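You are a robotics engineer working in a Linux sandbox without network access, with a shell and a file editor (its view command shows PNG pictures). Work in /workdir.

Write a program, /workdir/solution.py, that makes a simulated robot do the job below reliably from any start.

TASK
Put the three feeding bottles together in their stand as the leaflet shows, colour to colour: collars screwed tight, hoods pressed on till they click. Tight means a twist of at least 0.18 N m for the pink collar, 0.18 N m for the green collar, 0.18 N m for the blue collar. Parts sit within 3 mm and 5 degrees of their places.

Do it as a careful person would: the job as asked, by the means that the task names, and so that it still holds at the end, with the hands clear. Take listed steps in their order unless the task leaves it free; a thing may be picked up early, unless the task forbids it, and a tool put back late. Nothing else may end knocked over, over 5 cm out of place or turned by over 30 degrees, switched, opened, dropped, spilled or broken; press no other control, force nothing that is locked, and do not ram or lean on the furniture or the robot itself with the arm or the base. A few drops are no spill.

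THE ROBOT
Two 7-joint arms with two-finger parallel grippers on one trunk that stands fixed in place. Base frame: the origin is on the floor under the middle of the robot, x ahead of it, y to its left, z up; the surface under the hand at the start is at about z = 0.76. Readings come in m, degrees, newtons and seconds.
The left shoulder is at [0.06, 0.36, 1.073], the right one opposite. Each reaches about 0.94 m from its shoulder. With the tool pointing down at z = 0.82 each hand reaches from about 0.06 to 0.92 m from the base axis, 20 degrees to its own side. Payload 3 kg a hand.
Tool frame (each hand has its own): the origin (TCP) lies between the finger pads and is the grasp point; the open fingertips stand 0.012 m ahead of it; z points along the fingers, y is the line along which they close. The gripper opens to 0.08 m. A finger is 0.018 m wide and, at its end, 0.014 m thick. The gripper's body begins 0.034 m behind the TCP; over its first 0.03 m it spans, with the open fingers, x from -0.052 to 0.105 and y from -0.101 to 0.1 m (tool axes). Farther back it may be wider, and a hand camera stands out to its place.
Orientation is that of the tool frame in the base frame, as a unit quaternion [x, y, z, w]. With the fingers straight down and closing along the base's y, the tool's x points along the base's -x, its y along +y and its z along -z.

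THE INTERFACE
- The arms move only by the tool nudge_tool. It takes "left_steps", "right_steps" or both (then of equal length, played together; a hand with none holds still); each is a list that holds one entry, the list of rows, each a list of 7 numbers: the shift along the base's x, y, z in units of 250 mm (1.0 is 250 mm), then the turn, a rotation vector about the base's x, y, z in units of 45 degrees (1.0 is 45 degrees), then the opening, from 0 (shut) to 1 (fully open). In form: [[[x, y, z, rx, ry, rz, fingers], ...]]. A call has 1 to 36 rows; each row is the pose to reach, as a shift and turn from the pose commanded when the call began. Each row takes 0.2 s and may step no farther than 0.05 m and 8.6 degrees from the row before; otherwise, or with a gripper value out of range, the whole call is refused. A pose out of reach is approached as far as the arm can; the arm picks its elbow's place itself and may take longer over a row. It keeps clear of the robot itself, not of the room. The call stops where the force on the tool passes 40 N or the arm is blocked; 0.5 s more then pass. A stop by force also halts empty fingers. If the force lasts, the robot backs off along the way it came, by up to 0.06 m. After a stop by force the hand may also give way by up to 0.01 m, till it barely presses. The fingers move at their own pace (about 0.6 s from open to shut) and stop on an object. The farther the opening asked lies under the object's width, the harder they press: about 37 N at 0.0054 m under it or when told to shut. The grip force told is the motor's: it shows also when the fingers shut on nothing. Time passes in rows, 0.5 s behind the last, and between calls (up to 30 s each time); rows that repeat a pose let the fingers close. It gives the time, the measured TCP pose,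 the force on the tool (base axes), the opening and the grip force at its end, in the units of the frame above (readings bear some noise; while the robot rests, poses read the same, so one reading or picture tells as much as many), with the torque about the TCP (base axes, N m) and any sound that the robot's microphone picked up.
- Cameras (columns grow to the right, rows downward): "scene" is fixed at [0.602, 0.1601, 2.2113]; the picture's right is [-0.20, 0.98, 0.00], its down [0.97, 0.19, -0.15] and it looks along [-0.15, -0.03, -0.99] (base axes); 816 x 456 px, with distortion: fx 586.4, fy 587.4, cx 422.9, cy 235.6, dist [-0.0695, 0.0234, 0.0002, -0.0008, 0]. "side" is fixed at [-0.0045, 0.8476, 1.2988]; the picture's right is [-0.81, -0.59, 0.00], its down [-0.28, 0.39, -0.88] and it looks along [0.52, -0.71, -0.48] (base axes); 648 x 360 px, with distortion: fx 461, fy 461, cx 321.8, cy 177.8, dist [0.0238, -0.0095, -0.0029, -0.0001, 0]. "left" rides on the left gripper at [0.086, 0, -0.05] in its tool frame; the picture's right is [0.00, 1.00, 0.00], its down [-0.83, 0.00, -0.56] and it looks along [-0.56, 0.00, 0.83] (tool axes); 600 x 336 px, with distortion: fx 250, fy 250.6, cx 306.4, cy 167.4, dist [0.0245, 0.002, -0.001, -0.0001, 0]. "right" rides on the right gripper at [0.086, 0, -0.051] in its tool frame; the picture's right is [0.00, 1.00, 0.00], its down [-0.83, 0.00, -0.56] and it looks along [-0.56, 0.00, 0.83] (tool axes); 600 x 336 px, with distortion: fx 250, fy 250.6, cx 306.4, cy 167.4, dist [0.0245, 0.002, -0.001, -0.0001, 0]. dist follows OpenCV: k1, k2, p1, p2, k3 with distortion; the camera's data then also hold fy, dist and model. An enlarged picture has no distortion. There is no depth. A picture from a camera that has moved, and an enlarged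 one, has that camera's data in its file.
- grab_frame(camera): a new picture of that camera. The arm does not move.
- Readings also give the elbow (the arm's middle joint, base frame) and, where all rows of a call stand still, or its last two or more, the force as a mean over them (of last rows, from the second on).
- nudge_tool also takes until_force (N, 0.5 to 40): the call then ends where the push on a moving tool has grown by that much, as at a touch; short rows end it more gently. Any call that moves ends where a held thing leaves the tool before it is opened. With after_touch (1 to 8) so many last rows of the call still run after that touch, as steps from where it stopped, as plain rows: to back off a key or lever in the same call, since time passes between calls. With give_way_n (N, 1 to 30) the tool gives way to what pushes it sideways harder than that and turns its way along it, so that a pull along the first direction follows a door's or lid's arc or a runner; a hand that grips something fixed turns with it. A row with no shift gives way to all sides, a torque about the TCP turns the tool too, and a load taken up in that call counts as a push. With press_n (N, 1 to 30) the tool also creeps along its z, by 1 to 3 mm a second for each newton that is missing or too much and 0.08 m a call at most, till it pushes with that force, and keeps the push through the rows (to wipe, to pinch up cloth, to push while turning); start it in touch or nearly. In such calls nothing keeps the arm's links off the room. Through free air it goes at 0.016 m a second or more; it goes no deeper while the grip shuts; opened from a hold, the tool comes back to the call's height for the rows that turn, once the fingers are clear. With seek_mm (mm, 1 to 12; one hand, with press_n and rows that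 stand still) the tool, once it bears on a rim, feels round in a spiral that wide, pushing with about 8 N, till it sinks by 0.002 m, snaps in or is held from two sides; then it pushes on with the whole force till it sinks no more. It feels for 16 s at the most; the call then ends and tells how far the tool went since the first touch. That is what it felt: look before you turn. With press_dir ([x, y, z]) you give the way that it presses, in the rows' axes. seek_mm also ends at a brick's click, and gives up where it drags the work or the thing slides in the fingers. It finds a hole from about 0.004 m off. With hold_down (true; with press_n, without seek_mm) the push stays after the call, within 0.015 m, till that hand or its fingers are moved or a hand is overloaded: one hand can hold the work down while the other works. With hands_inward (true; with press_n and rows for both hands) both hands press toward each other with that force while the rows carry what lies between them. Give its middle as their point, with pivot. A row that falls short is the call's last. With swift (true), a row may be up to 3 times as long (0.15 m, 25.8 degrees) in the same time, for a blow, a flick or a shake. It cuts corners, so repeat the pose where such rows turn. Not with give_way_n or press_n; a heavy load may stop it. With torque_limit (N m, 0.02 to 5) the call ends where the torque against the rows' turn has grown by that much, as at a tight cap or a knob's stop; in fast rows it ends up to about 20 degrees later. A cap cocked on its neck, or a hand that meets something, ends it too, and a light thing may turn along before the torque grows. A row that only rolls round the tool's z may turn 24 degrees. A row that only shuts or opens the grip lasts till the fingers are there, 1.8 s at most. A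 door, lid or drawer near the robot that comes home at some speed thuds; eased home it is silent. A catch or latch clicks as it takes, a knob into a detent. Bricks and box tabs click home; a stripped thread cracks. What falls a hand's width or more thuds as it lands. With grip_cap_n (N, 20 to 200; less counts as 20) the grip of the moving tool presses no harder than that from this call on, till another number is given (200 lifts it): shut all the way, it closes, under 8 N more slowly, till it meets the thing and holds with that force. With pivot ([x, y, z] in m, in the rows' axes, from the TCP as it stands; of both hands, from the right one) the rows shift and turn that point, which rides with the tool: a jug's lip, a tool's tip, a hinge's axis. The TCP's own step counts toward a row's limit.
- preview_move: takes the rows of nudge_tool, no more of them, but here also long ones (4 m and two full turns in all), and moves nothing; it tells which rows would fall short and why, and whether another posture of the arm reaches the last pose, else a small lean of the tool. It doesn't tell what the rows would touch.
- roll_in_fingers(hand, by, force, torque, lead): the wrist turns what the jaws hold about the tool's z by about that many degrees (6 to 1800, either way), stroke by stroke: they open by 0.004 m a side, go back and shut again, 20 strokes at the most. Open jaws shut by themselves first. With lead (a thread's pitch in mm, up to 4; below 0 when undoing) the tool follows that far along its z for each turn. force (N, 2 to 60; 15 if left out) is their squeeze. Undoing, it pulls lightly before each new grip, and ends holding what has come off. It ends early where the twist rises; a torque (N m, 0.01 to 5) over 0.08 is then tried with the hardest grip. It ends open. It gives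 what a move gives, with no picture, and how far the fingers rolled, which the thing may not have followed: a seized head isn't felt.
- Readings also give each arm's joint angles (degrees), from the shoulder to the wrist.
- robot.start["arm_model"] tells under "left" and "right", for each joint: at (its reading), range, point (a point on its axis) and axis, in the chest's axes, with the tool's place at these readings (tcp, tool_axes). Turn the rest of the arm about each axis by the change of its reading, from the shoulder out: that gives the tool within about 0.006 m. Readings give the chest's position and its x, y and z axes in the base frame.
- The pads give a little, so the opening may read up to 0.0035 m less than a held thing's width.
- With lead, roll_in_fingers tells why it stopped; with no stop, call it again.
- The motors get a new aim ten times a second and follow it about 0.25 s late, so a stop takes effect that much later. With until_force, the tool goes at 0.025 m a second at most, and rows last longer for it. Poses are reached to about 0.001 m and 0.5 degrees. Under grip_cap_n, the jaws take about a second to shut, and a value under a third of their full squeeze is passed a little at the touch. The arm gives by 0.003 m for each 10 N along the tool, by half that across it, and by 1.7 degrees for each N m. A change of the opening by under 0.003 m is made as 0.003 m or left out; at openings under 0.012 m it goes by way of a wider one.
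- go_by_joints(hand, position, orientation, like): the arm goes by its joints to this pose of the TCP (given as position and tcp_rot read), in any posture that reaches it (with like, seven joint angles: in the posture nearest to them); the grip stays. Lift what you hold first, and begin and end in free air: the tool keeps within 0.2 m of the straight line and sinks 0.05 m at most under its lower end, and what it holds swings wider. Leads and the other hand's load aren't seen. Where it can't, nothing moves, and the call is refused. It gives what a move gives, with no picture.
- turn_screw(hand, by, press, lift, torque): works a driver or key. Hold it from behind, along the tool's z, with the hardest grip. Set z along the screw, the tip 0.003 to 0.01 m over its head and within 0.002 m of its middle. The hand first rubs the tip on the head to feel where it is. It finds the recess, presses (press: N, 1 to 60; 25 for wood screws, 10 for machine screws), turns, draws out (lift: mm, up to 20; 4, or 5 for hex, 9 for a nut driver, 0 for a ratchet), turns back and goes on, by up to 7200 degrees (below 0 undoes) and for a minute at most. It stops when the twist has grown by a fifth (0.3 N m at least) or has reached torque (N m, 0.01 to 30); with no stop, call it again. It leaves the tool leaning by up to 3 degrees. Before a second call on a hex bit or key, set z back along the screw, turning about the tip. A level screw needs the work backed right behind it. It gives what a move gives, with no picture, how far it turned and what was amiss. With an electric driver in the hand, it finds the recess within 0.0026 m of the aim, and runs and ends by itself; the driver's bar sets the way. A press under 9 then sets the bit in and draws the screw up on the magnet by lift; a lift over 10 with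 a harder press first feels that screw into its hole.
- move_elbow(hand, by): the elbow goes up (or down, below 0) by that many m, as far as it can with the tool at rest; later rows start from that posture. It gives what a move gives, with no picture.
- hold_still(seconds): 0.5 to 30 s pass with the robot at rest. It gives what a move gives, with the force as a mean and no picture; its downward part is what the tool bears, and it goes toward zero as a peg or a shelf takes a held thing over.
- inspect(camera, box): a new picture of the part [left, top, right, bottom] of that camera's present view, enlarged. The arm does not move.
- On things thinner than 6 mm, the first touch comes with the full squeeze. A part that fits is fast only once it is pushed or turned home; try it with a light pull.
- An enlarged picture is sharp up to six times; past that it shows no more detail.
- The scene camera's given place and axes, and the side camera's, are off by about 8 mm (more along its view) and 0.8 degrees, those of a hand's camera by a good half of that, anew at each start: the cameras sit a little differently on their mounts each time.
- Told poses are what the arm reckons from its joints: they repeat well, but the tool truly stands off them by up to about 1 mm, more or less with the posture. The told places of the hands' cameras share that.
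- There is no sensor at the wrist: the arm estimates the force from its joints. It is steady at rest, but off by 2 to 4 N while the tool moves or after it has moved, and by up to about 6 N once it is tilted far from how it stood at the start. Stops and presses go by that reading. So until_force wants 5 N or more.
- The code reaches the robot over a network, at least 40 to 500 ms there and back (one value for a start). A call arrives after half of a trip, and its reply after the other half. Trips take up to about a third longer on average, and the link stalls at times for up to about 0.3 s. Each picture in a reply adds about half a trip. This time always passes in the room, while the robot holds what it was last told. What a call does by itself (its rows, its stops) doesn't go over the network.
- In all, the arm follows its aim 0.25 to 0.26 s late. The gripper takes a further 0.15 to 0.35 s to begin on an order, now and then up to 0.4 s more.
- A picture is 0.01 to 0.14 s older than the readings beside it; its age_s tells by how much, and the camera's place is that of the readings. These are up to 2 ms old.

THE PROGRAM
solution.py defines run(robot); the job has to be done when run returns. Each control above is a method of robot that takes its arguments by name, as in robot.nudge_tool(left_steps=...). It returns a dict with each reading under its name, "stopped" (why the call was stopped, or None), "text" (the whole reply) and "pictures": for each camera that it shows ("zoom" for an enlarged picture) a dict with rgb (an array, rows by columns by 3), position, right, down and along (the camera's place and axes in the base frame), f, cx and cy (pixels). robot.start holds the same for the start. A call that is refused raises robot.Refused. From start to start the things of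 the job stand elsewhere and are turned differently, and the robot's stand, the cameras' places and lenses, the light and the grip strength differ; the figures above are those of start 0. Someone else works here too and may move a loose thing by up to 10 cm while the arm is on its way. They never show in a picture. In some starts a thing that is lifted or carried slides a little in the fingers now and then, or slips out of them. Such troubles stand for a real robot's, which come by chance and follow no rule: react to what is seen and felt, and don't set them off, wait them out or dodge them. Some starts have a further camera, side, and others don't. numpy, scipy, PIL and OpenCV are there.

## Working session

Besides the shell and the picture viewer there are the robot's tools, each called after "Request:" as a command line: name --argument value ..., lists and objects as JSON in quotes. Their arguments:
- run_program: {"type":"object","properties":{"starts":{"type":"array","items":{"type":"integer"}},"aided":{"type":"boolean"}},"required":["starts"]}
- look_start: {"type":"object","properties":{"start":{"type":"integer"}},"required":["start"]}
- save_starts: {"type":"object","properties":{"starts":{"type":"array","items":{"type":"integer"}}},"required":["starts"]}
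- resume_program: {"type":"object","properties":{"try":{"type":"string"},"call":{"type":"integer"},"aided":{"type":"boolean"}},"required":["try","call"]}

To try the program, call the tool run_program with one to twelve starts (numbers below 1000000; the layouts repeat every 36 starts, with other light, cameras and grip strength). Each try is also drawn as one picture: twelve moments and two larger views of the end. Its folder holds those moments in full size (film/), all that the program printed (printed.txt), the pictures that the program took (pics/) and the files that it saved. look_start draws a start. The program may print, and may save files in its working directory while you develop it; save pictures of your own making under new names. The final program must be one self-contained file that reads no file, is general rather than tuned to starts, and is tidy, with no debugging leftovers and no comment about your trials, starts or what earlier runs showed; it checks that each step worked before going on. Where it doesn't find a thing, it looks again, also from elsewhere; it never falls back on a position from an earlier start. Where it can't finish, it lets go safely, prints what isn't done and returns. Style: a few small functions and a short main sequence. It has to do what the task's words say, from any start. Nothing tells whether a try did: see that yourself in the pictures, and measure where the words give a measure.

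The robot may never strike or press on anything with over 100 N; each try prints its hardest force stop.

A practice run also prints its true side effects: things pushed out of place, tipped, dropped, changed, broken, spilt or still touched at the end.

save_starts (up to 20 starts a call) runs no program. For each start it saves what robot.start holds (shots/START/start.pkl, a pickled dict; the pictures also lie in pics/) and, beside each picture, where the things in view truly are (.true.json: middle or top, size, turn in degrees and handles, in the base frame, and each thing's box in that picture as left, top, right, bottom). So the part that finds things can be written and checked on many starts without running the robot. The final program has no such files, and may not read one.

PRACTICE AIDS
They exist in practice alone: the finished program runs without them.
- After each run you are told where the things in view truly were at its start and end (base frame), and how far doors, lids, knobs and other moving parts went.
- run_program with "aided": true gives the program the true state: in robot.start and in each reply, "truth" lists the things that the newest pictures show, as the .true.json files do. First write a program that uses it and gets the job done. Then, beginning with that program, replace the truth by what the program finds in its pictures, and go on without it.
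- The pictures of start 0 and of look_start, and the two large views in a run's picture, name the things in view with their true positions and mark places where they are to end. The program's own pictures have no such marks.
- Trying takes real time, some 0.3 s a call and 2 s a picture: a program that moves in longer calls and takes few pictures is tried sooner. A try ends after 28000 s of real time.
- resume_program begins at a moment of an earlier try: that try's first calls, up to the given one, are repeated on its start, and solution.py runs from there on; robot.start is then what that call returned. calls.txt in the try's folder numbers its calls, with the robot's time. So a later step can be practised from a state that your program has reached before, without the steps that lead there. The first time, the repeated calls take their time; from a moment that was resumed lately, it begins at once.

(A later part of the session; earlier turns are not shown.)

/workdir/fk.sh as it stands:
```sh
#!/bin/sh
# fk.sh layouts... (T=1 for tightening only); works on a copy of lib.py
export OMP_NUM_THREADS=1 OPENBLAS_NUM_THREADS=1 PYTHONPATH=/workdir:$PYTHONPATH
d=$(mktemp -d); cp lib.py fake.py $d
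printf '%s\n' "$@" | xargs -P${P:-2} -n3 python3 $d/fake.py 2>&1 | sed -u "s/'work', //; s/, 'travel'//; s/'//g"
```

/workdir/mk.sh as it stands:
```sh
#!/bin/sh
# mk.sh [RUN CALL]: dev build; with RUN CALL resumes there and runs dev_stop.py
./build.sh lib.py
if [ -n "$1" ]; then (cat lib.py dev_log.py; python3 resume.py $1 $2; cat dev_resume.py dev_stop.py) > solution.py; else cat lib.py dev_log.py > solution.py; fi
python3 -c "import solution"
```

```bash
cd /workdir; cat src/h_bench.py; cat src/m_main.py
```

```text
KINDS = ("bottle", "tube", "teat", "collar", "hood")
TINTS = {"tube": "purple", "teat": "amber"}
RESTS = {"bottle": (0, 90), "tube": (81,), "teat": (0, 114), "collar": (0, 180, 100), "hood": (0, 93, 180)}
LOOKOUTS = {"left": [(0.37, 0.5), (0.52, 0.2)], "right": [(0.38, -0.31), (0.36, -0.02), (0.52, -0.2)]}
FURTHER_LOOKOUTS = {"left": [(0.6, 0.45), (0.33, 0.25)], "right": [(0.6, 0.0), (0.62, -0.22)]}


def suits(part, kind, colour):
    return part.kind == kind and (part.colour == colour or part.colour not in COLOURS)


def landmark_of(stack):
    """What shows best where the top of a stack is."""
    top = stack[-1]
    if top.kind == "collar":
        return Thing("nipple", "amber", np.append(top.place[:2], TABLE + HANDLING["teat"].seat), np.eye(3))
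    return replace(top, kind="flange") if top.kind == "tube" else top


def seated(kind, stack):
    """The part of a kind that belongs on a stack, in its place over the ring."""
    ring = stack[0]
    return Thing(kind, TINTS.get(kind, ring.colour), np.append(ring.place[:2], TABLE + HANDLING[kind].seat), np.eye(3))


def seen_top(stack, views):
    """The landmark of a stack, upright or tipped in its ring, whichever fits best."""
    ring, landmark = stack[0], landmark_of(stack)
    landmark, views = replace(landmark, place=np.append(ring.place[:2], landmark.place[2])), [view.hiding(ring.pieces()) for view in views]
    best, = fit([landmark], views)
    for lean in (6, 12, 18, 24) if best.match < 0.55 else ():
        for yaw in np.linspace(0, 360, lean, endpoint=False):
            seen, = fit([landmark.moved(0, turn(np.radians(lean) * heading(yaw + 90)), ring.at(0.028) + 0.027 * heading(yaw))], views)
            best = seen if seen.match > max(0.5, best.match + 0.1 * (best.lean() < 1)) else best
    return best


class Bench:
    """The arms and all that is known of the table.

    stacks holds, for each colour, the ring and the parts seen on it, built all that was put there, and leaning the bottle if it leans;
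    gone holds the colours of screwed-up bottles that are no longer seen in their rings;
    busy is the job in hand, troubles counts the failures of each, and doubted maps the spots where something unknown was seen.
    """

    def __init__(self, robot):
        readings = dict(robot.start)
        self.arms = [Arm(robot, side, readings) for side in LOOKOUTS]
        for arm in self.arms:
            arm.home = self.lookout(arm, LOOKOUTS[arm.side][0])
            self.other(arm).keep_off = balls(arm, arm.home.posture[None])
        self.table, self.fixtures, self.loose, self.stacks, self.built, self.leaning = None, [], [], {}, {}, {}
        self.gone, self.doubted, self.busy, self.troubles = set(), np.zeros(GRID.shape[:2], bool), None, Counter()

    def turn_to(self, job):
        """Takes up a job, with the more freedom in the choice of poses the more often it has failed."""
        self.busy = job
        for arm in self.arms:
            arm.whim = 0.5 * max(0, self.troubles[job] - 1)

    def stage(self, colour):
        """How many steps are done for a bottle."""
        return sum(1 + part.worked for part in self.stacks.get(colour, [])[1:])

    def rings(self):
        return [stack[0] for stack in self.stacks.values()]

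    def things(self):
        plate = [replace(ring, kind="stand", colour="white") for ring in self.rings()[1:2]]
        return self.fixtures + self.loose + plate + [thing for stack in self.stacks.values() for thing in stack]

    def stacked(self):
        return [piece for stack in self.stacks.values() for part in stack[1:] for piece in part.pieces()]

    def room(self, *without):
        return Room([thing for thing in self.things() if thing not in without], self.table)

    def park(self, arm):
        if np.linalg.norm(arm.pose()[0] - arm.home.place) > 0.01:
            travel(arm, self.other(arm), self.room(), arm.home)

    def other(self, arm):
        return self.arms[arm is self.arms[0]]

    def go(self, arm, goal):
        """Takes an arm to a pose in free air, once the other arm is out of the way."""
        self.park(self.other(arm))
        if arm.load:
            carry(arm, self.room(), goal.place)
        travel(arm, self.other(arm), self.room(), goal)

    def lookout(self, arm, spot):
        place, frame = np.append(spot, 1.17), pointing(0, -10)
        return Pose(place, frame, arm.chain.inverse(place[None], frame[None])[0][0])

    def overview(self, spots):
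        """Pictures of the whole table, by arm."""
        views = {}
        for arm in self.arms:
            for spot in spots[arm.side][::-1]:
                self.go(arm, self.lookout(arm, spot))
                views.setdefault(arm, []).append(arm.look())
        return views

    def note_stand(self, rings):
        """Takes note of where the rings are; what stands in them has moved with them."""
        moved = {ring.colour: [ring] for ring in rings}
        for colour, (ring, *parts) in self.stacks.items():
            moved[colour] += [replace(part, place=part.place + moved[colour][0].place - ring.place) for part in parts]
        self.stacks = moved

    def note_furniture(self, views):
        self.note_stand(find_stand(views))
        self.table, self.fixtures = find_table(views), []
        for arm in self.arms:
            arm.walls = Room([], self.table)
        for kind, yaws in (("leaflet", range(-30, 31, 3)), ("rack", range(0, 180, 6))):
            allowed = self.open_table() & (GRID[..., 0] < self.table[1][0] - 0.06)
            self.fixtures += find(views, resting(kind, "white", [0], yaws), allowed, height=TABLE + 0.01)[:1]

    def open_table(self):
        """Map of the table top where neither the stand nor the leaflet is."""
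        taken = sum(footprint(thing, GRID.shape[:2], CORNER) for thing in self.things() if thing.kind in ("stand", "leaflet"))
        return ((GRID > self.table[0]) & (GRID < self.table[1])).all(2) & (taken == 0)

    def calibrate(self, arm, views):
        """Finds how the arm's camera sits on its mount, from looks at the rings from several sides."""
        middle, close = self.rings()[1].place, []
        facing = azimuth(middle - arm.chain.points[0])
        for side, height in ((-1, 0.22), (0, 0.1), (1, 0.22)):
            aims = np.array(list(itertools.product((75, 60, 45, 30), (0.02, 0.06, 0.1), (0, 0.03, 0.06))))
            places = [middle - back * heading(facing + side * yaw) + (height + rise) * UP for yaw, back, rise in aims]
            frames = [pointing(facing + side * yaw, -8) for yaw in aims[:, 0]]
            for pose in ranked(arm, self.room(), places, frames, 0.08, aims @ [-0.03, 10, 15], 0.05)[:1]:
                self.go(arm, pose)
                close.append(arm.look(*self.rings()))
        rings = fit(self.rings(), views + close, reach=0.016, mount=arm.mount)
        rings = fit(rings, views + close, reach=0.004, mount=arm.mount)
        if rings[0].match < 0.85 - 0.2 * arm.whim:
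            arm.mount[:] = 0
            raise Trouble("the looks at the stand do not agree")
        self.note_stand(rings)

    def missing(self):
        """How many parts of each kind and colour are not accounted for."""
        whole = Counter((kind, TINTS.get(kind, colour)) for kind in KINDS for colour in COLOURS)
        return whole - Counter((part.kind, part.colour) for part in self.things() + [arm.load for arm in self.arms if arm.load])

    def search(self, views, allowed, floor=TABLE, least=0.4):
        """Finds missing parts that rest on a floor, however they lie."""
        found = []
        for (kind, colour), count in self.missing().items():
            known = [piece for thing in self.things() if thing.colour == colour for piece in thing.pieces()]
            fits, rest = [], [view.hiding(known) for view in views]
            for lean in RESTS[kind]:
                if sum(part.match > 0.85 for part in fits) < count or (kind, lean) == ("collar", 180):
                    attitudes = resting(kind, colour, [lean], range(0, 360, 10) if lean % 180 else [0], floor)
                    fits += find(rest, attitudes, allowed, FLOATS if lean % 180 or floor > TABLE else SLIDES)
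            found += [revised(part, rest) for part in fits]
        for part in sorted(found, key=lambda part: -part.match):
            if (part.kind, part.colour) in self.missing() and part.match > least:
                if all(overlap(part, other) < 0.3 for other in self.loose if other.colour == part.colour):
                    self.loose.append(part)

    def note_parts(self, views):
        self.loose = [part for part in self.loose if part.place[2] > TABLE + 0.1]
        self.search([view.hiding(self.stacked()) for view in views], self.open_table())

    def note_fallen(self, stack, views):
        """Tells whether the next part has fallen on a stack; if right into its place, it counts as put on."""
        home = seated(KINDS[len(stack) - 1], stack)
        model = replace(home, kind="flange") if home.kind == "tube" else home
        part, = fit([replace(model, place=home.place + 0.005 * UP)], views, FLOATS, 0.015)
        off, on_top = np.abs(part.middle() - model.middle()), part.match > 0.55 and part.middle()[2] > model.middle()[2] - 0.003
        sits = (off < (0.007, 0.007, 0.02)).all() and part.lean() < 20 if home.kind == "collar" else (off < 0.003).all() and part.lean() < 8
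        if on_top and part.match > 0.65 and sits and home.kind != "hood":
            stack.append(replace(home, place=home.place + off[2] * (home.kind == "collar") * UP))
        elif on_top:
            self.loose.append(replace(part, kind=home.kind))
        return on_top

    def note_stack(self, colour, views):
        """Strikes off the parts that are not seen on a stack, and notes if its bottle leans or, once screwed up, is gone."""
        stack = self.stacks[colour]
        stack += [replace(part, place=np.append(stack[0].place[:2], part.place[2])) for part in self.built.get(colour, [])[len(stack):]]
        self.built[colour] = list(stack)
        while stack[1:] and (top := seen_top(stack, views)).match < 0.3:
            if stack[-1].kind in ("tube", "collar") and self.note_fallen(stack, views):
                return
            if any(part.worked for part in stack):
                return self.gone.add(colour)
            stack.pop()
        if stack[1:] and np.linalg.norm((top.middle() - stack[0].place) * LEVEL) > 0.007:
            foot = np.append(stack[0].place[:2], landmark_of(stack).place[2])
            self.leaning[colour] = seated("bottle", stack).moved(top.place - foot, top.frame, foot)

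    def note_perched(self, views):
        """Finds parts that have fallen on the stand or a stack."""
        for colour, stack in self.stacks.items():
            if not stack[1:] and ("bottle", colour) in self.missing():
                stack.append(seated("bottle", stack))
                self.note_stack(colour, views)
            elif 1 < len(stack) < 6 and (KINDS[len(stack) - 1], TINTS.get(KINDS[len(stack) - 1], colour)) in self.missing():
                self.note_fallen(stack, views)
        near = np.linalg.norm(GRID - self.rings()[1].place[:2], axis=2) < 0.16
        for floor, allowed in ((0.012, near | self.open_table()), (0.032, near), (0.127, near)):
            self.search(views, allowed, TABLE + floor, 0.5)

    def survey(self):
        """Finds all things anew; where some are missing, it looks from more places."""
        views = self.overview(LOOKOUTS)
        self.note_furniture(sum(views.values(), []))
        for arm in self.arms[::-1]:
            if not arm.mount.any():
                self.calibrate(arm, views[arm])
        views, self.loose, self.leaning, self.gone = sum(views.values(), []), [], {}, set()
        self.note_furniture(views)
        for colour in COLOURS:
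            self.note_stack(colour, views)
        self.note_parts(views)
        if self.missing() or self.arms[0].whim:
            views += sum(self.overview(FURTHER_LOOKOUTS).values(), [])
            self.note_parts(views)
        if self.missing():
            self.note_perched(views)

    def confirm(self, arm):
        """A wide look from where the arm is, to see that no part lies near it where none is known; a spot is doubted only once."""
        view = arm.look()
        rest = view.hiding([piece for thing in self.things() for piece in thing.pieces()])
        near = cv2.erode(np.uint8(self.open_table()), np.ones((11, 11))) * (np.linalg.norm(GRID - arm.pose()[0][:2], axis=2) < 0.22)
        maps = [overhead([rest], colour, TABLE) for colour in (*COLOURS, "purple", "amber")]
        visible = sample(rest.clear, rest.project(np.dstack([GRID, np.full(GRID.shape[:2], TABLE)])))
        maps[-1] -= 1.3 * cv2.blur(maps[-1], (25, 25)) / (cv2.blur(visible, (25, 25)) + 0.05)
        strange = np.any([cv2.blur(np.float32(near * seen), (5, 5)) > 0.3 for seen in maps], 0) & ~self.doubted
        if strange.any():
            self.doubted |= cv2.dilate(np.uint8(strange), np.ones((9, 9))) > 0
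            raise Trouble("something on the table has moved")
        return view
STEPS = {"place in its ring": partial(add, "bottle"), "vent tube": partial(add, "tube"), "teat": partial(add, "teat"),
         "collar": partial(add, "collar"), "screwed-down collar": run_down, "tight collar": tighten, "hood": partial(add, "hood")}


def recover(bench):
    """Frees the hands, takes them out of the work and looks at the table anew."""
    for arm in bench.arms * 3:
        if arm.load:
            with contextlib.suppress(Trouble):
                back_off(bench.other(arm))
                back_off(arm)
                lay_down(bench, arm)
    withdraw(bench)
    bench.survey()
    empty_hands(bench)


def next_job(bench):
    """Stage and colour of the earliest step that is left and has not failed too often."""
    jobs = zip(map(bench.stage, COLOURS), COLOURS)
    return min((job for job in jobs if job[0] < len(STEPS) and bench.troubles[job] < 6 and job[1] not in bench.gone), default=None)


def work(bench):
    """Does the leaflet's steps in their order, each for all three bottles, going by what is seen to be done."""
    if not bench.busy and bench.troubles[None] < 4:
        make_room(bench)
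    while job := next_job(bench):
        bench.turn_to(job)
        list(STEPS.values())[job[0]](bench, job[1])


def put_aside(bench):
    """Lowers whatever is still held till it touches, and lets it go."""
    for arm in bench.arms:
        if arm.load:
            arm.touch(shifted(arm, arm.stance(), (TABLE - np.vstack(arm.held().pieces())[:, 2].min()) * UP).place)
            let_go(arm, 0.08)


def run(robot):
    bench = Bench(robot)
    for _ in range(30):
        try:
            recover(bench)
            if leaning := [colour for colour in bench.leaning if bench.troubles[colour] < 3]:
                bench.troubles[leaning[0]] += 1
                straighten(bench, leaning[0])
            elif next_job(bench):
                work(bench)
            else:
                break
        except (Trouble, robot.Refused) as trouble:
            print(f"Trouble: {trouble}.")
            bench.troubles[bench.busy] += 1
            bench.turn_to(bench.busy)
    for step in (withdraw, empty_hands, put_aside, withdraw):
        with contextlib.suppress(Trouble, robot.Refused):
            step(bench)
    for colour in COLOURS:
        if colour in bench.gone or colour in bench.leaning:
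            print(f"Not done: the {colour} bottle does not stand upright in its ring.")
        for name in list(STEPS)[bench.stage(colour):][:1]:
            print(f"Not done: the {colour} bottle lacks its {name} and all that comes after.")
```

```bash
cd /workdir; cat src/i_plan.py
```

```text
@dataclass(frozen=True)
class Handling:
    """How a kind of part is gripped and where it belongs (m and N)."""
    tips: float  # the lowest height on the part to which the fingers may reach
    opening: float  # of the jaws before and after the grip
    width: float  # that the jaws read when they hold it
    squeeze: float
    seat: float  # height of its foot over the table when it is in place
    clear: float  # how far over that it is free of what it goes into
    enough: float  # how far over that it may stop and still have gone in
    drop: float = 0.0  # how far over its place it is let go


HANDLING = {"bottle": Handling(0.1, 0.062, 0.039, 30, 0.01, 0.022, 0.012),
            "tube": Handling(0.0885, 0.054, 0.0375, 20, 0.025, 0.1, 0.025, 0.013),
            "teat": Handling(0.01, 0.046, 0.021, 20, 0.122, 0.005, 0.003),
            "collar": Handling(0.0045, 0.066, 0.051, 200, 0.1135, 0.053, 0.0095),
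            "hood": Handling(0.013, 0.07, 0.0525, 200, 0.125, 0.041, 0.0055)}
LEANS = (0, 15, -15, 30, -30, 40, -40, 50, -50, 60, -60, 70, -70, 80, -80, 90, -90)
YAWS = range(0, 360, 15)
INVERTED = 135
SEAT = TABLE + HANDLING["collar"].seat
PITCH = 0.003
GRIP = 0.0255
TWIST_STROKE = 30
TIGHT = 0.35


def slant_cost(frames):
    """Cost of leaning the hand, forward or (far more) sideways."""
    return 2 * np.arccos(np.clip(-frames[:, 2, 2], -1, 1)) ** 2 + 15 * frames[:, 2, 1] ** 2


def grips(arm, room, part, leans, steep=0.7, shy=0.0):
    """For each lean of the hand against the part's axis, the best pose that grips the part; by its foot if it is upside down.

    steep is how nearly down the fingers must point, and shy how much less deep than usual they reach.
    """
    how, aims, way_up = HANDLING[part.kind], np.array(list(itertools.product(YAWS, leans))), 1
    if part.lean() > INVERTED:
        how, way_up = replace(how, tips=0.0148, opening=0.068), -1
    frames = part.frame * [1, way_up, way_up] @ np.array([pointing(*aim) for aim in aims])
    aims, frames = aims[-frames[:, 2, 2] > steep], frames[-frames[:, 2, 2] > steep]
    if not len(aims):
        return {}
    heights = how.tips + way_up * (shy + 0.008 * np.cos(np.radians(aims[:, 1:])) + 0.009 * np.abs(np.sin(np.radians(aims[:, 1:]))))
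    places = part.at(heights) - 0.004 * frames[:, :, 2]
    fingertips = places[:, 2] + (frames[:, 2] @ np.vstack(hand_shape(how.opening)[:2]).T).min(1)
    places[:, 2] += np.clip(TABLE + 0.0045 - fingertips, 0, 0.004)
    poses = ranked(arm, room, places, frames, how.opening, slant_cost(frames), max(0.06, how.clear + 0.03))
    return {aims[pose.number, 1]: pose for pose in poses[::-1]}


def rough_grips(arm, room, part):
    """Poses that grip a lying part anywhere along it; jaws that stand askew turn it as they shut."""
    poses, surface, top = [], skin(part.pieces()), 0.6 * np.vstack(SHAPES[part.kind])[:, 2].max()
    for skew in (0, 15, 30, 45, 54, 62):
        heights = np.arange(top, 0.015 / np.cos(np.radians(skew)), -0.006)
        if not len(heights) or any(pose.cost < 0.5 + skew / 15 for pose in poses):
            break
        aims = np.array(list(itertools.product({skew, -skew, 180 + skew, 180 - skew}, range(-45, 46, 9), heights, (0.005, 0.009))))
        frames = np.array([pointing(azimuth(part.frame[:, 2]) + yaw, tilt) for yaw, tilt in aims[:, :2]])
        places = part.at(aims[:, 2:3]) - aims[:, 3:] * frames[:, :, 2]
        costs = slant_cost(frames) + skew / 15 + 30 * (top - aims[:, 2]) + 400 * (aims[:, 3] - 0.005)
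        x, y, z = np.moveaxis((surface - places[:, None]) @ frames, 2, 0)
        openings = 0.014 + 0.004 * np.ceil(500 * np.abs(y * (np.abs(x) < 0.012)).max(1))
        openings[((z < -0.031) & (-0.055 < x) & (x < 0.108)).any(1)] = np.inf
        for opening in set(openings[openings < 0.08]):
            these = openings == opening
            poses += ranked(arm, room, places[these], frames[these], opening, costs[these], 0.06)[:1]
    return poses


def destination(bench, part, colour):
    """The part as it is to stand on a stack."""
    return replace(part, place=np.append(bench.stacks[colour][-1].middle()[:2], TABLE + HANDLING[part.kind].seat), frame=np.eye(3))


def any_ways(bench, part, room):
    """Ways (cost, arm, grip) to take a part at all, such that it can be set upright if it should be; the best first."""
    ways = [(pose.cost, arm, pose) for arm in bench.arms for pose in grips(arm, room, part, LEANS).values()]
    if not ways and part.kind != "tube" and not 30 < part.lean() < INVERTED:
        ways = [(pose.cost + 2, arm, pose) for arm in bench.arms for pose in grips(arm, room, part, LEANS, shy=0.007).values()]
    if 60 < part.lean() < INVERTED:
        ways += [(pose.cost, arm, pose) for arm in bench.arms for pose in rough_grips(arm, room, part)]
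    if 30 < part.lean() < INVERTED and part.kind != "tube":
        ways = [(cost + resting_slant(part.within(pose.place, pose.frame), pose.opening)[0] / 2, arm, pose) for cost, arm, pose in ways]
    return sorted(ways, key=lambda way: way[0])


def direct_ways(bench, part, colour):
    """Ways (cost, arm, grip) to take a part such that the same hand can put it on a stack, the best first."""
    goal, ways = destination(bench, part, colour), []
    goal.place = goal.place + HANDLING[part.kind].drop * UP
    here, there = bench.room(part), bench.room(part, *bench.stacks[colour])
    for arm in bench.arms if part.kind == "tube" or part.lean() < 30 else ():
        picks = grips(arm, here, part, LEANS)
        seats = grips(arm, there, goal, list(picks), 0.3) if picks else {}
        ways += [(picks[lean].cost + seat.cost, arm, picks[lean]) for lean, seat in seats.items()]
    return sorted(ways, key=lambda way: way[0])


def foreseen(bench, kind):
    """The bench as it will be when the parts of a kind are put on."""
    later = copy.copy(bench)
    later.loose = [part for part in bench.loose if KINDS.index(part.kind) >= KINDS.index(kind)]
    later.stacks = {colour: stack + [seated(k, stack) for k in KINDS[len(stack) - 1:KINDS.index(kind) + 1]] for colour, stack in bench.stacks.items()}
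    return later


def standing_poses(bench, arm, colour):
    """Poses in which the arm's load stands in its place on a stack, the best first."""
    how, level = HANDLING[arm.load.kind], pointing(0)
    frames = np.array([turn(np.radians(yaw) * UP) @ aligning(level @ arm.load.frame[:, 2], UP) @ level for yaw in YAWS])
    places = destination(bench, arm.load, colour).place + how.drop * UP - frames @ arm.load.place
    return ranked(arm, bench.room(*bench.stacks[colour]), places, frames, how.opening, slant_cost(frames), how.clear + 0.03)


def open_spots(bench, radius, keep_off):
    """Places on the table with room round them and so far from the stand's middle, those within easy reach of both arms first."""
    free = np.uint8(bench.open_table() & (np.linalg.norm(GRID - bench.rings()[1].place[:2], axis=2) > keep_off))
    free = cv2.erode(free * ~bench.doubted, np.ones((11, 11))) * (sum(footprint(thing, free.shape, CORNER) for thing in bench.things()) == 0)
    room = cv2.distanceTransform(np.uint8(free), cv2.DIST_L2, 5) * CELL
    scores = (room > radius + 0.008) * (1 + np.minimum(room, radius + 0.04) - 0.15 * np.linalg.norm(GRID - [0.42, 0.1], axis=2))
    while scores.max() > 0:
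        row, column = np.unravel_index(scores.argmax(), scores.shape)
        yield GRID[row, column]
        cv2.circle(scores, (int(column), int(row)), 12, 0, -1)


def settled(part):
    """The part as it will come to rest on the table."""
    lean = min(RESTS[part.kind], key=lambda rest: abs(rest - part.lean()))
    rest, = resting(part.kind, part.colour, [lean], [azimuth(part.frame[:, 2])])
    return replace(rest, place=rest.place + part.middle() * LEVEL)


def resting_slant(load, opening, most=70):
    """Cost, lean and height of the hand as it best sets a load down: upright if that can be, else lying."""
    options, rests, play = [], RESTS[load.kind], 7 if load.kind == "bottle" else 20
    for tilt in range(-most, most + 1):
        part, hand = load.placed(np.zeros(3), pointing(0, tilt)), np.vstack(hand_shape(opening)) @ pointing(0, tilt)[2]
        low = np.vstack(part.pieces())[:, 2].min() - 0.001
        drop = max(0, 0.006 + low - hand.min())
        misfit = min(((part.lean() - rest) / play) ** 2 + (rest - rests[0]) / 9 for rest in rests)
        options.append((misfit + 200 * drop + abs(tilt) / 400, tilt, TABLE + drop - low))
    return min(options)


def resting_poses(bench, arm, most):
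    """Ways (cost, pose) to lay the arm's load down, with the hand leant so far at most, where it will be easy to take."""
    load, opening, options = arm.load, min(0.08, arm.width() + 0.018), []
    _, tilt, z = resting_slant(load, opening, most)
    frames, rest = np.array([pointing(yaw, tilt) for yaw in range(0, 360, 45)]), settled(load.placed(np.zeros(3), pointing(0, tilt)))
    radius, lies = np.linalg.norm((np.vstack(rest.pieces()) - rest.middle())[:, :2], axis=1).max(), rest.lean() > 30
    later, colour = foreseen(bench, load.kind), load.colour if load.colour in COLOURS else bench.rings()[1].colour
    for spot in itertools.islice(open_spots(bench, radius, 0.13 if load.kind == "hood" else 0), 10):
        poses = ranked(arm, bench.room(), np.c_[spot - (frames @ load.middle())[:, :2], np.full(8, z)], frames, opening, rise=0.06)
        for pose in poses[:6 if lies else 1]:
            ways = direct_ways(later, settled(load.placed(pose.place, pose.frame)), colour)
            options.append((0.3 * pose.cost + (ways[0][0] if ways else 20), pose))
        if options and min(cost for cost, _ in options) < (3.3 if lies else 0.9):
            break
    return options


def meeting(bench, giver):
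    """Poses (giver, taker) in which a load that is held by its foot lies level between the hands, their jaws crosswise."""
    taker, how, room, load = bench.other(giver), HANDLING[giver.load.kind], bench.room(), giver.load
    aims = np.array(list(itertools.product((0.36, 0.48), (-0.04, 0.1), (0.9, 0.98, 1.06), (-30, 0, 30), range(0, 360, 45))))
    axes = np.array([turn(np.radians(yaw) * UP) @ aligning(UP, heading(90 * giver.inward)) @ turn(np.radians(roll) * UP) for yaw, roll in aims[:, 3:]])
    frames, ways = axes @ load.frame.T, []
    gives = {pose.number: pose for pose in ranked(giver, room, aims[:, :3] - frames @ load.place, frames, 0.08, 8 * (aims[:, 2] - 0.9))}
    for yaw in (90, 270):
        for take in ranked(taker, room, aims[:, :3] + (how.tips + 0.012) * axes[:, :, 2], axes @ pointing(yaw), 0.08):
            ways += [(gives[take.number].cost + take.cost, gives[take.number], take)] if take.number in gives else []
    for _, give, take in sorted(ways, key=lambda way: way[0]):
        if all(np.linalg.norm(shifted(arm, pose, -0.08 * pose.frame[:, 2]).place - pose.place) > 0.07 for arm, pose in ((giver, give), (taker, take))):
            return give, take


def screw_stroke(bench, colour):
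    """The arm, first pose and angle of the best stroke for turning a collar."""
    room, collar, options = bench.room(*bench.stacks[colour]), bench.stacks[colour][-1], []
    for arm in bench.arms:
        for pose in ranked(arm, room, [collar.at(GRIP)] * len(YAWS), list(map(pointing, YAWS)), HANDLING["collar"].opening, rise=0.08)[:1]:
            postures = np.tile(pose.posture, (20, 1))
            postures[:, 6] = (arm.chain.low[6] + arm.chain.high[6]) / 2 + arm.inward * np.radians(np.arange(-142.5, 150, 15))
            frames, margins = arm.chain.forward(postures)[3], room.margin(arm, postures, pose.opening)
            for first, count in itertools.product(range(16), (4, 6, 8, 11)):
                if first + count < 20 and margins[first:first + count + 1].min() > 0.003:
                    cost = pose.cost - count / 4 - 100 * min(0.012, margins[first:first + count + 1].min()) + abs(first + count / 2 - 9.5) / 20
                    options.append((cost, arm, replace(pose, frame=pointing(azimuth(-frames[first, :, 0])), posture=postures[first]), 15 * count))
    if not options:
        raise Trouble(f"no hand can turn the {collar}")
    return min(options, key=lambda option: option[0])[1:]


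def side_holds(bench, room, helper, colour):
    """Poses in which a hand, slanting in clear of the neighbours, holds a bottle by its body."""
    middle, bottle = bench.rings()[1], bench.stacks[colour][1]
    row, end = middle.frame[:, 0], (bench.stacks[colour][0].place - middle.place) @ middle.frame[:, 0] / 0.086
    yaws = azimuth(row) + np.array(YAWS)
    aims = [(yaw, tilt) for yaw in yaws for tilt in (50, 55) if abs(heading(yaw) @ row) < 0.1 or end * heading(yaw) @ row < -0.1]
    places = [bottle.at(0.0665 + 0.0016 * (tilt - 50)) - 0.012 * heading(yaw) for yaw, tilt in aims]
    frames = [pointing(*aim) for aim in aims]
    return [pose for swivel in (0, -0.5, -0.8, -1.1) for pose in ranked(helper, room, places, frames, 0.072, rise=0.12, swivel=swivel)]


def tightening_way(bench, colour, *without):
    """The best way (cost, helper, hold, arm, grip) for one hand to hold a bottle while the other twists its collar."""
    room, ways = bench.room(*without, *(part for stack in bench.stacks.values() for part in stack[1:])), []
    places, frames = [bench.stacks[colour][-1].at(GRIP)] * len(YAWS), [bench.rings()[1].frame @ pointing(yaw) for yaw in YAWS]
    for helper, arm in itertools.permutations(bench.arms):
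        holds = side_holds(bench, room, helper, colour)
        for grip in ranked(arm, room, places, frames, HANDLING["collar"].opening, rise=0.1):
            if not arm.chain.low[6] + 0.1 < grip.posture[6] + arm.inward * np.radians(TWIST_STROKE) < arm.chain.high[6] - 0.1:
                continue
            low, high = balls(arm, np.array([grip.posture, drawn_back(arm, grip).posture]))[:, None]
            for hold in holds:
                facing = np.degrees(np.angle(complex(*grip.frame[:2, 0]) / complex(*hold.frame[:2, 2]))) - TWIST_STROKE / 2
                if abs(facing) < 31:
                    others = balls(helper, hold.posture[None])
                    gap = min(apart(low[:, :6], others)[0], apart(low, others[:, :6])[0], apart(high, others)[0] + 0.01)
                    ways += [(hold.cost + grip.cost + abs(facing) / 50 + 0.02 / gap, helper, hold, arm, grip)] if gap > 0.003 else []
    room, ways = bench.room(*without), sorted(ways, key=lambda way: way[0])
    while ways:
        _, helper, hold, arm, grip = ways[0]
        moves = (helper, hold, helper.keep_off), (arm, grip, balls(helper, hold.posture[None]))
        if all(route(hand, room, others, hand.home, drawn_back(hand, pose))[1] <= 0 for hand, pose, others in moves):
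            return ways[0]
        ways = [way for way in ways if way[2] is not hold]
    return (np.inf,)
```

```bash
cd /workdir; cat src/j_skills.py src/k_screw.py
```

```text
def pick(bench, arm, part, grip):
    """Takes a loose part, following it by eye on the way down."""
    bench.go(arm, shifted(arm, grip, 0.2 * UP))
    wide = bench.confirm(arm)
    arm.jaws(grip.opening)
    arm.glide(grip.place + 0.055 * UP, grip.frame)
    close, lies = arm.look(part), abs(part.frame[2, 2]) < 0.9999 or np.vstack(part.pieces())[:, 2].min() > TABLE + 0.004
    seen, = fit(fit([part], [wide, close], FLOATS if lies else SLIDES), [close], reach=0.005)
    if seen.match < 0.35:
        raise Trouble(f"the {part} is not seen where it was")
    spin = seen.frame @ part.frame.T
    place, frame = spin @ (grip.place - part.place) + seen.place, turn(Rotation.from_matrix(spin).as_rotvec() * UP) @ grip.frame
    arm.glide(place + 0.04 * UP, frame)
    if arm.glide(place, frame, pace=0.005, until_force=10)["stopped"]:
        raise Trouble(f"the fingers met something at the {part}")
    arm.jaws(0, grip_cap_n=HANDLING[part.kind].squeeze)
    if arm.width() < 0.004:
        raise Trouble(f"the fingers missed the {part}")
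    arm.hold(seen)
    bench.loose.remove(part)
    rise(arm, 0.03)
    if arm.swings:
        arm.check_load(arm.look())


def let_go(arm, opening):
    """Opens the jaws and gives the load as it was let go."""
    part, arm.load = arm.held(), None
    arm.jaws(opening)
    return part


def hand_over(bench, giver, give, take):
    """Passes the load to the other hand, which takes it by its top; gives that arm."""
    taker = bench.other(giver)
    bench.go(giver, give)
    travel(taker, giver, Room(bench.things() + [giver.held()], bench.table), shifted(taker, take, -0.08 * take.frame[:, 2]))
    taker.jaws(0.075)
    if taker.glide(giver.held().at(HANDLING[giver.load.kind].tips + 0.012), take.frame, pace=0.005, until_force=12)["stopped"]:
        raise Trouble(f"the other hand met something at the {giver.load}")
    taker.jaws(0, grip_cap_n=HANDLING[giver.load.kind].squeeze)
    if taker.width() < 0.6 * HANDLING[giver.load.kind].width:
        raise Trouble(f"the other hand missed the {giver.load}")
    taker.hold(let_go(giver, 0.075))
    taker.swings = False
    slide(giver, shifted(giver, giver.stance(), -0.08 * give.frame[:, 2]))
    return taker


def lay_down(bench, arm):
    """Puts the load on an open spot of the table; if it is upside down, by way of the other hand."""
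    if arm.load.frame[2, 2] > 0.6 and arm.load.kind != "tube" and (poses := meeting(bench, arm)):
        arm = hand_over(bench, arm, *poses)
    options = resting_poses(bench, arm, 70) or resting_poses(bench, arm, 30)
    if not options:
        raise Trouble(f"there is no room to put the {arm.load} down")
    pose = min(options, key=lambda option: option[0])[1]
    bench.go(arm, shifted(arm, pose, 0.065 * UP))
    planned = arm.held()
    arm.check_load(bench.confirm(arm))
    if abs(arm.held().lean() - planned.lean()) > 15:
        raise Trouble(f"the {arm.load} has swung in the fingers")
    arm.glide(pose.place + 0.035 * UP, pose.frame)
    arm.touch(pose.place)
    part = settled(let_go(arm, pose.opening))
    rise(arm, 0.06)
    bench.loose += fit([part], [arm.look(part)], reach=0.015)
    rise(arm, 0.14)


def empty_hands(bench):
    for arm in bench.arms:
        if arm.load:
            lay_down(bench, arm)


def take_anyhow(bench, part):
    """Takes a part by whatever grip there is room for; a neighbour that hems it in is set aside first."""
    empty_hands(bench)
    ways = any_ways(bench, part, bench.room(part))
    if not ways or ways[0][0] > 6:
        for neighbour in sorted(bench.loose, key=lambda other: np.linalg.norm(other.middle() - part.middle()))[1:5]:
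            freed, moves = any_ways(bench, part, bench.room(part, neighbour)), any_ways(bench, neighbour, bench.room(neighbour))
            if freed and moves and (not ways or max(freed[0][0], moves[0][0]) < ways[0][0] - 2):
                pick(bench, moves[0][1], neighbour, moves[0][2])
                lay_down(bench, moves[0][1])
                ways = any_ways(bench, part, bench.room(part))
                break
    if not ways:
        raise Trouble(f"no hand can get at the {part}")
    pick(bench, ways[0][1], part, ways[0][2])
    return ways[0][1]


def make_room(bench):
    """Sets aside the parts that bottles in the stand would hem in."""
    for part in list(bench.loose):
        if part.kind != "bottle" and part in bench.loose:
            later = any_ways(bench, part, foreseen(bench, part.kind).room(part))
            if not later or later[0][0] > 3.5:
                bottles = [other for other in bench.loose if other.kind == "bottle"]
                early = any_ways(bench, part, bench.room(part, *bottles))
                if early and (not later or early[0][0] < later[0][0] - 1.5):
                    lay_down(bench, take_anyhow(bench, part))


def fetch(bench, kind, colour):
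    """Gets a part into a hand such that it can go on a stack, and gives that arm."""
    for _ in range(4):
        arm = next((arm for arm in bench.arms if arm.load), None)
        if not arm:
            parts = [part for part in bench.loose if suits(part, kind, colour)]
            if not parts:
                raise Trouble(f"no {kind} for the {colour} bottle is to be seen")
            ways = [(*way, part) for part in parts for way in direct_ways(bench, part, colour)[:1] if way[0] < 5]
            if ways:
                _, arm, grip, part = min(ways, key=lambda way: way[0])
                pick(bench, arm, part, grip)
            else:
                arm = take_anyhow(bench, min(parts, key=lambda part: min((way[0] for way in any_ways(bench, part, bench.room(part))), default=99)))
        well_held = suits(arm.load, kind, colour) and arm.width() > 0.6 * HANDLING[kind].width and (kind == "tube" or not arm.swings)
        if well_held and any(pose.cost < 6 for pose in standing_poses(bench, arm, colour)):
            return arm
        lay_down(bench, arm)
    raise Trouble(f"the {kind} cannot be held as the {colour} bottle needs it")


def note_top(bench, colour, view):
    """Sees exactly where the top of a stack is, unless the load hides it."""
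    stack = bench.stacks[colour]
    known = [landmark_of(stack)] if stack[1:] else bench.rings()
    view = view if stack[1:] else view.hiding(bench.stacked())
    if sum(len(view.edges(thing, 2)[0]) for thing in known) < 30:
        return
    seen = fit(known, [view], reach=0.005)
    if seen[0].match < 0.4:
        raise Trouble(f"the {stack[-1]} is not seen where it was")
    if stack[1:]:
        stack[-1] = replace(stack[-1], place=stack[-1].place + seen[0].place - known[0].place)
    else:
        bench.note_stand(seen)


def line_up(bench, arm, colour):
    """Brings the load, upright, just over a stack."""
    how, poses = HANDLING[arm.load.kind], standing_poses(bench, arm, colour)
    if not poses:
        raise Trouble(f"the {arm.load} cannot be brought to the {colour} bottle")
    bench.go(arm, shifted(arm, poses[0], (how.clear + 0.035) * UP))
    bench.confirm(arm)
    for _ in range(4):
        view = arm.look(arm.held(), *(bench.rings() if arm.load.kind == "bottle" else [landmark_of(bench.stacks[colour])]))
        if arm.load.kind != "tube":
            note_top(bench, colour, view)
        if not arm.check_load(view) or arm.held().lean() > 15:
            break
        frame = aligning(arm.held().frame[:, 2], UP) @ arm.pose()[1]
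        place = destination(bench, arm.load, colour).place - frame @ arm.load.place
        if np.linalg.norm((place - arm.pose()[0]) * LEVEL) < 0.005:
            return arm.glide(place + (how.clear + 0.008) * UP, frame)
        arm.glide(place + (how.clear + 0.025) * UP, frame)
    raise Trouble(f"the {arm.load} does not stay put in the fingers")


def excess(arm):
    """How far the load stands over its seat."""
    return arm.held().place[2] - TABLE - HANDLING[arm.load.kind].seat


def lower(arm):
    """Lowers the load till it is in its place, or for a collar on its thread; where it catches, it is felt in."""
    kind, how = arm.load.kind, HANDLING[arm.load.kind]
    arm.touch(arm.pose()[0] - (excess(arm) - (how.drop or -0.003)) * UP)
    if excess(arm) > how.enough:
        arm.check_load(arm.look(arm.held()))
    if excess(arm) > how.enough and kind == "collar":
        for angle in (-20, 20):
            arm.press(12, angle)
    if excess(arm) > how.enough and kind not in TINTS:
        arm.press(10, seek_mm=5)
    if excess(arm) > how.enough:
        raise Trouble(f"the {arm.load} does not go home")


def snap(arm, ring):
    """Presses the hood in hand down till it clicks, keeping it over the ring's middle."""
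    for force in (24, 27, 30, 30):
        arm.press(force, rows=10, shift=(ring.place - arm.held().place) * LEVEL, torque_limit=2)
        if arm.clicked:
            return
    raise Trouble(f"the {arm.load} did not click")


def verify(bench, arm, colour):
    """Looks at the part last put on a stack."""
    stack = bench.stacks[colour]
    landmark = landmark_of(stack)
    top = np.append(landmark.place[:2], np.vstack(landmark.pieces())[:, 2].max())
    aims = np.array(list(itertools.product(YAWS, (0, 0.04, 0.08))))
    places = [top + 0.08 * UP - back * heading(yaw) for yaw, back in aims]
    for pose in ranked(arm, bench.room(), places, [pointing(yaw) for yaw in aims[:, 0]], arm.opening, 10 * aims[:, 1])[:1]:
        bench.go(arm, pose)
    seen, = fit([landmark], [arm.look(landmark)])
    shift = seen.place - landmark.place
    if seen.match < 0.4 or np.linalg.norm(shift) > 0.005:
        doubtful = stack.pop() if stack[-1].kind in TINTS else stack[-1]
        raise Trouble(f"the {doubtful} does not sit right over the {stack[0]}")
    stack[-1] = replace(stack[-1], place=stack[-1].place + shift)


def add(kind, bench, colour):
    """Puts the next part on a stack."""
    arm = fetch(bench, kind, colour)
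    line_up(bench, arm, colour)
    lower(arm)
    stack = bench.stacks[colour]
    if kind == "hood":
        snap(arm, stack[0])
    part = let_go(arm, HANDLING[kind].opening)
    stack.append(destination(bench, part, colour) if kind not in ("collar", "hood") else seated(kind, stack))
    if kind == "collar":
        stack[-1].place[2] = min(part.place[2], SEAT + 2 * PITCH)
    bench.built.pop(colour, None)
    rise(arm, 0.08)
    if kind != "collar":
        verify(bench, arm, colour)


def straighten(bench, colour):
    """Sets a bottle upright that leans in its ring."""
    stack, bottle = bench.stacks[colour], bench.leaning[colour]
    height = max(0.108, np.vstack([piece for part in stack for piece in part.pieces()])[:, 2].max() - TABLE - 0.042)
    room, frames = bench.room(*stack), [bottle.frame @ pointing(yaw) for yaw in YAWS]
    ways = [(pose.cost, arm, pose) for arm in bench.arms for pose in ranked(arm, room, [bottle.at(height)] * len(YAWS), frames, 0.072, rise=0.1)]
    if not ways:
        raise Trouble(f"no hand can get at the {bottle}")
    _, arm, grip = min(ways, key=lambda way: way[0])
    bench.go(arm, shifted(arm, grip, 0.1 * bottle.frame[:, 2]))
    arm.jaws(grip.opening)
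    arm.touch(grip.place)
    arm.jaws(0, grip_cap_n=30)
    arm.glide(seated("bottle", stack).at(height + 0.001), aligning(bottle.frame[:, 2], UP) @ grip.frame, pace=0.004, until_force=20)
    arm.jaws(grip.opening)
    rise(arm, 0.1)
def take_collar(arm, collar, frame):
    """Shuts the jaws on the collar's upper step; their width tells if it stands higher or lower than was thought."""
    for _ in range(7):
        arm.glide(collar.at(GRIP), frame)
        arm.jaws(0, grip_cap_n=HANDLING["collar"].squeeze)
        if 0.043 < arm.width() < 0.0495:
            return
        collar.place[2] = max(SEAT, collar.place[2] + np.interp(arm.width(), (0.03, 0.043, 0.0495), (-0.004, -0.001, 0.0015)))
        arm.jaws(HANDLING["collar"].opening)
    raise Trouble(f"the fingers get no hold on the {collar}")


def release_collar(arm, turn_back):
    arm.jaws(HANDLING["collar"].opening)
    arm.nudge(0.002 * UP, turn_back * UP, rows=1 + int(turn_back / 22))


def run_down(bench, colour):
    """Runs a collar down its thread with one hand, pushing so that the bottle does not turn along."""
    empty_hands(bench)
    arm, start, angle = screw_stroke(bench, colour)
    collar, spare = bench.stacks[colour][-1], 0
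    bench.go(arm, shifted(arm, start, 0.08 * UP))
    bench.confirm(arm)
    arm.jaws(start.opening)
    arm.glide(collar.at(GRIP + 0.004), start.frame)
    for _ in range(2000 // angle):
        take_collar(arm, collar, start.frame)
        arm.press(20, -angle, rows=angle // 15, torque_limit=1.0)
        place, frame = arm.pose()
        swept = np.degrees(Rotation.from_matrix(frame @ start.frame.T).magnitude())
        spare = spare + swept if collar.place[2] < SEAT + 0.001 else 0
        collar.place[2] = max(SEAT, min(collar.place[2] - PITCH * swept / 360, place[2] - GRIP + 0.0032))
        release_collar(arm, swept if spare < 300 else 0)
        if spare >= 300:
            collar.worked = 1
            return rise(arm, 0.08)
    raise Trouble(f"the {collar} does not screw down")


def clear_lane(bench, colour):
    """Sets aside a part that lies where a hand has to go to hold a bottle, and gives the best way to tighten its collar."""
    cost, *way = tightening_way(bench, colour)
    for part in sorted(bench.loose, key=lambda part: np.linalg.norm(part.place - bench.stacks[colour][0].place))[:2]:
        if cost > 3 and tightening_way(bench, colour, part)[0] < cost - 1:
            lay_down(bench, take_anyhow(bench, part))
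            cost, *way = tightening_way(bench, colour)
    if not way:
        raise Trouble(f"no hand can hold the {colour} bottle")
    return way


def hold_bottle(bench, helper, hold, bottle):
    """Comes down beside a bottle, goes in and grips its body."""
    bench.go(helper, drawn_back(helper, hold))
    bench.confirm(helper)
    helper.jaws(hold.opening)
    helper.glide(hold.place - 0.04 * hold.frame[:, 2], hold.frame)
    if helper.glide(hold.place, hold.frame, pace=0.005, until_force=12)["stopped"]:
        raise Trouble(f"the hand met something at the {bottle}")
    helper.jaws(0, grip_cap_n=200)
    if helper.width() < 0.045:
        raise Trouble(f"the fingers get no hold on the {bottle}")


def twist(arm, helper):
    """Turns the gripped collar till it resists, lets it go, and gives the twist that both arms felt (N m)."""
    arm.press(25, rows=4, torque_limit=2)
    if not arm.press(25, -TWIST_STROKE, rows=TWIST_STROKE // 2, torque_limit=0.45)["stopped"]:
        release_collar(arm, TWIST_STROKE)
        return 0.0
    arm.press(25, rows=4, torque_limit=2)
    arm.press(25, -3.5, torque_limit=2)
    loaded = arm.read("wrist_torque")[2] - helper.read("wrist_torque")[2]
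    release_collar(arm, 0)
    return (loaded - arm.read("wrist_torque")[2] + helper.read("wrist_torque")[2]) / 2


def tighten(bench, colour):
    """Twists a collar tight while the other hand holds the bottle."""
    empty_hands(bench)
    helper, hold, arm, grip = clear_lane(bench, colour)
    collar = bench.stacks[colour][-1]
    hold_bottle(bench, helper, hold, bench.stacks[colour][1])
    travel(arm, helper, bench.room(), drawn_back(arm, grip))
    arm.jaws(grip.opening)
    arm.glide(collar.at(GRIP + 0.03), grip.frame)
    for _ in range(25):
        take_collar(arm, collar, grip.frame)
        felt = twist(arm, helper)
        if felt > TIGHT:
            break
    withdraw(bench)
    if felt <= TIGHT or collar.place[2] > SEAT + 0.0025:
        raise Trouble(f"the {collar} does not get tight on its seat")
    collar.worked = 2
    print(f"The {collar} is tight at {felt:.2f} N m.")


def back_off(arm):
    """Takes a hand up out of the work; it lets go of all but a load."""
    way_back = arm.way_back
    if arm.opening == 0 and not arm.load:
        arm.jaws(arm.width() + 0.018)
    if way_back:
        arm.swing(way_back)
    place, frame = arm.pose()
    if place[2] < 1.0 + 0.03 * bool(arm.load):
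        slide(arm, shifted(arm, arm.stance(), 0.04 * (UP if arm.load else -frame[:, 2])))
        rise(arm, 0.1)


def withdraw(bench):
    """Takes the hands, the upper one first, to their homes."""
    for arm in sorted(bench.arms, key=lambda arm: -arm.pose()[0][2]):
        back_off(arm)
        bench.park(arm)
```

```bash
cd /workdir; cat dev_log.py; (time timeout 400 ./fk.sh 3) 2>&1 | tail -15
```

```text
import pickle, time, traceback, sys
LOG, TRACE, STATE = [], [], {}
def _plain(x):
    if isinstance(x, Thing): return dict(vars(x))
    return x
def _state(b):
    return dict(table=b.table, fixtures=[_plain(t) for t in b.fixtures], loose=[_plain(t) for t in b.loose], stacks={c: [_plain(t) for t in s] for c, s in b.stacks.items()},
                mounts=[a.mount.copy() for a in b.arms], woods=[a.wood for a in b.arms], loads=[_plain(a.load) for a in b.arms], swings=[a.swings for a in b.arms], openings=[a.opening for a in b.arms])
def say(*a):
    b = STATE["bench"]; TRACE.append("%4d %6.1f " % (STATE.get("calls", 0), b.arms[0].readings["clock"]) + " ".join(str(np.round(x, 4).tolist()) if isinstance(x, (np.ndarray, float)) else str(x) for x in a))
_init = Bench.__init__
def init(self, robot):
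    _init(self, robot); STATE["bench"] = self
Bench.__init__ = init
_look = Arm.look
def look(self, *things):
    v = _look(self, *things); STATE["calls"] = STATE.get("calls", 0) + 1
    LOG.append(dict(side=self.side, pose=self.pose(), q=self.posture(), width=self.width(), load=_plain(self.load), state=_state(STATE["bench"]), call=STATE["calls"],
                    things=[_plain(t) for t in things], who=sys._getframe(1).f_code.co_name, truth=STATE.pop("truth", None)))
    say("look", len(LOG) - 1, self.side, LOG[-1]["who"]); return v
Arm.look = look
_order = Arm.order
def order(self, control, **kw):
    try:
        return _order(self, control, **kw)
    except self.robot.Refused as e:
        say("REFUSED", str(e)[:100], kw.get("position"), np.round(kw.get("like", 0)).tolist()); STATE["calls"] = STATE.get("calls", 0) - 1
        raise
    finally:
        r = self.readings; STATE["calls"] = STATE.get("calls", 0) + 1
        STATE.setdefault("states", {})[STATE["calls"]] = pickle.dumps(_state(STATE["bench"]))
        f = sys._getframe(1)
        while f.f_code.co_name in ("nudge", "glide", "swing", "travel", "<genexpr>", "slide"): f = f.f_back
        say(" ", self.side[0], f.f_code.co_name, {k: v for k, v in kw.items() if k in ("press_n", "seek_mm", "torque_limit")} or "", self.read("position"), "F", self.read("contact_force"), "Tz", float(self.read("wrist_torque")[2]), float(STATE["bench"].other(self).read("wrist_torque")[2]) if "press_n" in kw else "", "w", self.width(),
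            (r["stopped"] or "")[:90], *[l[:150] for l in r["text"].split("\n") if "heard" in l or "seek" in l or "short" in l], "q", self.read("joint angles").round().astype(int).tolist())
Arm.order = order
_fit = fit
def fit(things, views, freedom=SLIDES, reach=0.008, mount=None):
    out = _fit(things, views, freedom, reach, mount); who = sys._getframe(1).f_code.co_name
    if who not in ("find", "find_stand"):
        say("   fit", who, things[0], "moved", ((out[0].middle() - things[0].middle()) * 1000).round(1), "turned %.1f" % np.degrees(np.arccos(np.clip(out[0].frame[:, 2] @ things[0].frame[:, 2], -1, 1))), "match %.2f" % out[0].match, out[0].middle())
    return out
def _traced(fn):
    def inner(*a, **k):
        say("==", fn.__name__, *[str(x) if not isinstance(x, (Pose, Arm)) else ("cost %.1f open %.3f" % (x.cost, x.opening) if isinstance(x, Pose) else x.side) for x in a if isinstance(x, (str, Thing, Arm, Pose))])
        try: return fn(*a, **k)
        except Trouble as t:
            if not getattr(t, "told", 0): say("!!", t); t.told = 1
            raise
    inner.__name__ = fn.__name__
    return inner
for _n in ("pick", "lay_down", "add", "run_down", "recover", "make_room", "line_up", "lower", "verify", "tighten", "hold_bottle", "straighten", "snap", "hand_over"): globals()[_n] = _traced(globals()[_n])
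STEPS = {n: partial(add, *f.args) if isinstance(f, partial) else globals()[f.__name__] for n, f in STEPS.items()}
def restore(b, s):
    T = lambda d: d and Thing(**{k: np.array(v) if isinstance(v, list) else v for k, v in d.items()})
    b.table = tuple(np.array(x) for x in s["table"]); b.fixtures = [T(d) for d in s["fixtures"]]; b.loose = [T(d) for d in s["loose"]]; b.stacks = {c: [T(d) for d in v] for c, v in s["stacks"].items()}
    for a, m, w, l, o in zip(b.arms, s["mounts"], s["woods"], s["loads"], s["openings"]): a.mount, a.wood, a.load, a.opening = np.array(m), np.float32(w), T(l), o
    for a, l in zip(b.arms, s.get('swings', (0, 0))): a.swings = l
_run = run
def run(robot):
    t0 = time.time()
    try:
        globals().get("dev_run", _run)(robot)
    except Exception:
        print(traceback.format_exc()[-400:])
    finally:
        b = STATE["bench"]
        pickle.dump(dict(log=LOG, things=[_plain(t) for t in b.things()], table=b.table, mounts=[a.mount for a in b.arms], states=STATE.get("states")), open("log.pkl", "wb"))
        open("trace.txt", "w").write("\n".join(TRACE) + "\n")
        print("real", round(time.time() - t0), "sim", b.arms[0].readings["clock"])
3 sim 1027 real 173 [tube, tube] bo0.8/0.5/0.3 tu0.7/1.4/1.7 te0.7/0.5/0.8 co0.6/0.3/1.0 ho1.1/0.2/1.0 
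    l nudge [add, fetch, take_anyhow, pick, glide] room 4 other 388 x1 
    l nudge [add, fetch, take_anyhow, pick, glide] room 4 other 466 x1 
    l nudge [add, fetch, take_anyhow, pick, rise, slide] room 0 other 466 x1 
    l nudge [add, fetch, lay_down, lay_down, go, carry, rise, slide] room 4 other 466 x1

real	2m53.302s
user	2m52.087s
sys	0m0.527s
```

```bash
cd /workdir; ./mk.sh; (P=1 nohup ./fk.sh $(seq 0 35) > v/fkF.txt 2>&1 &) ; ls runs | tail -3
```

```text
036_start1018
036_start1019
037_start1017
```

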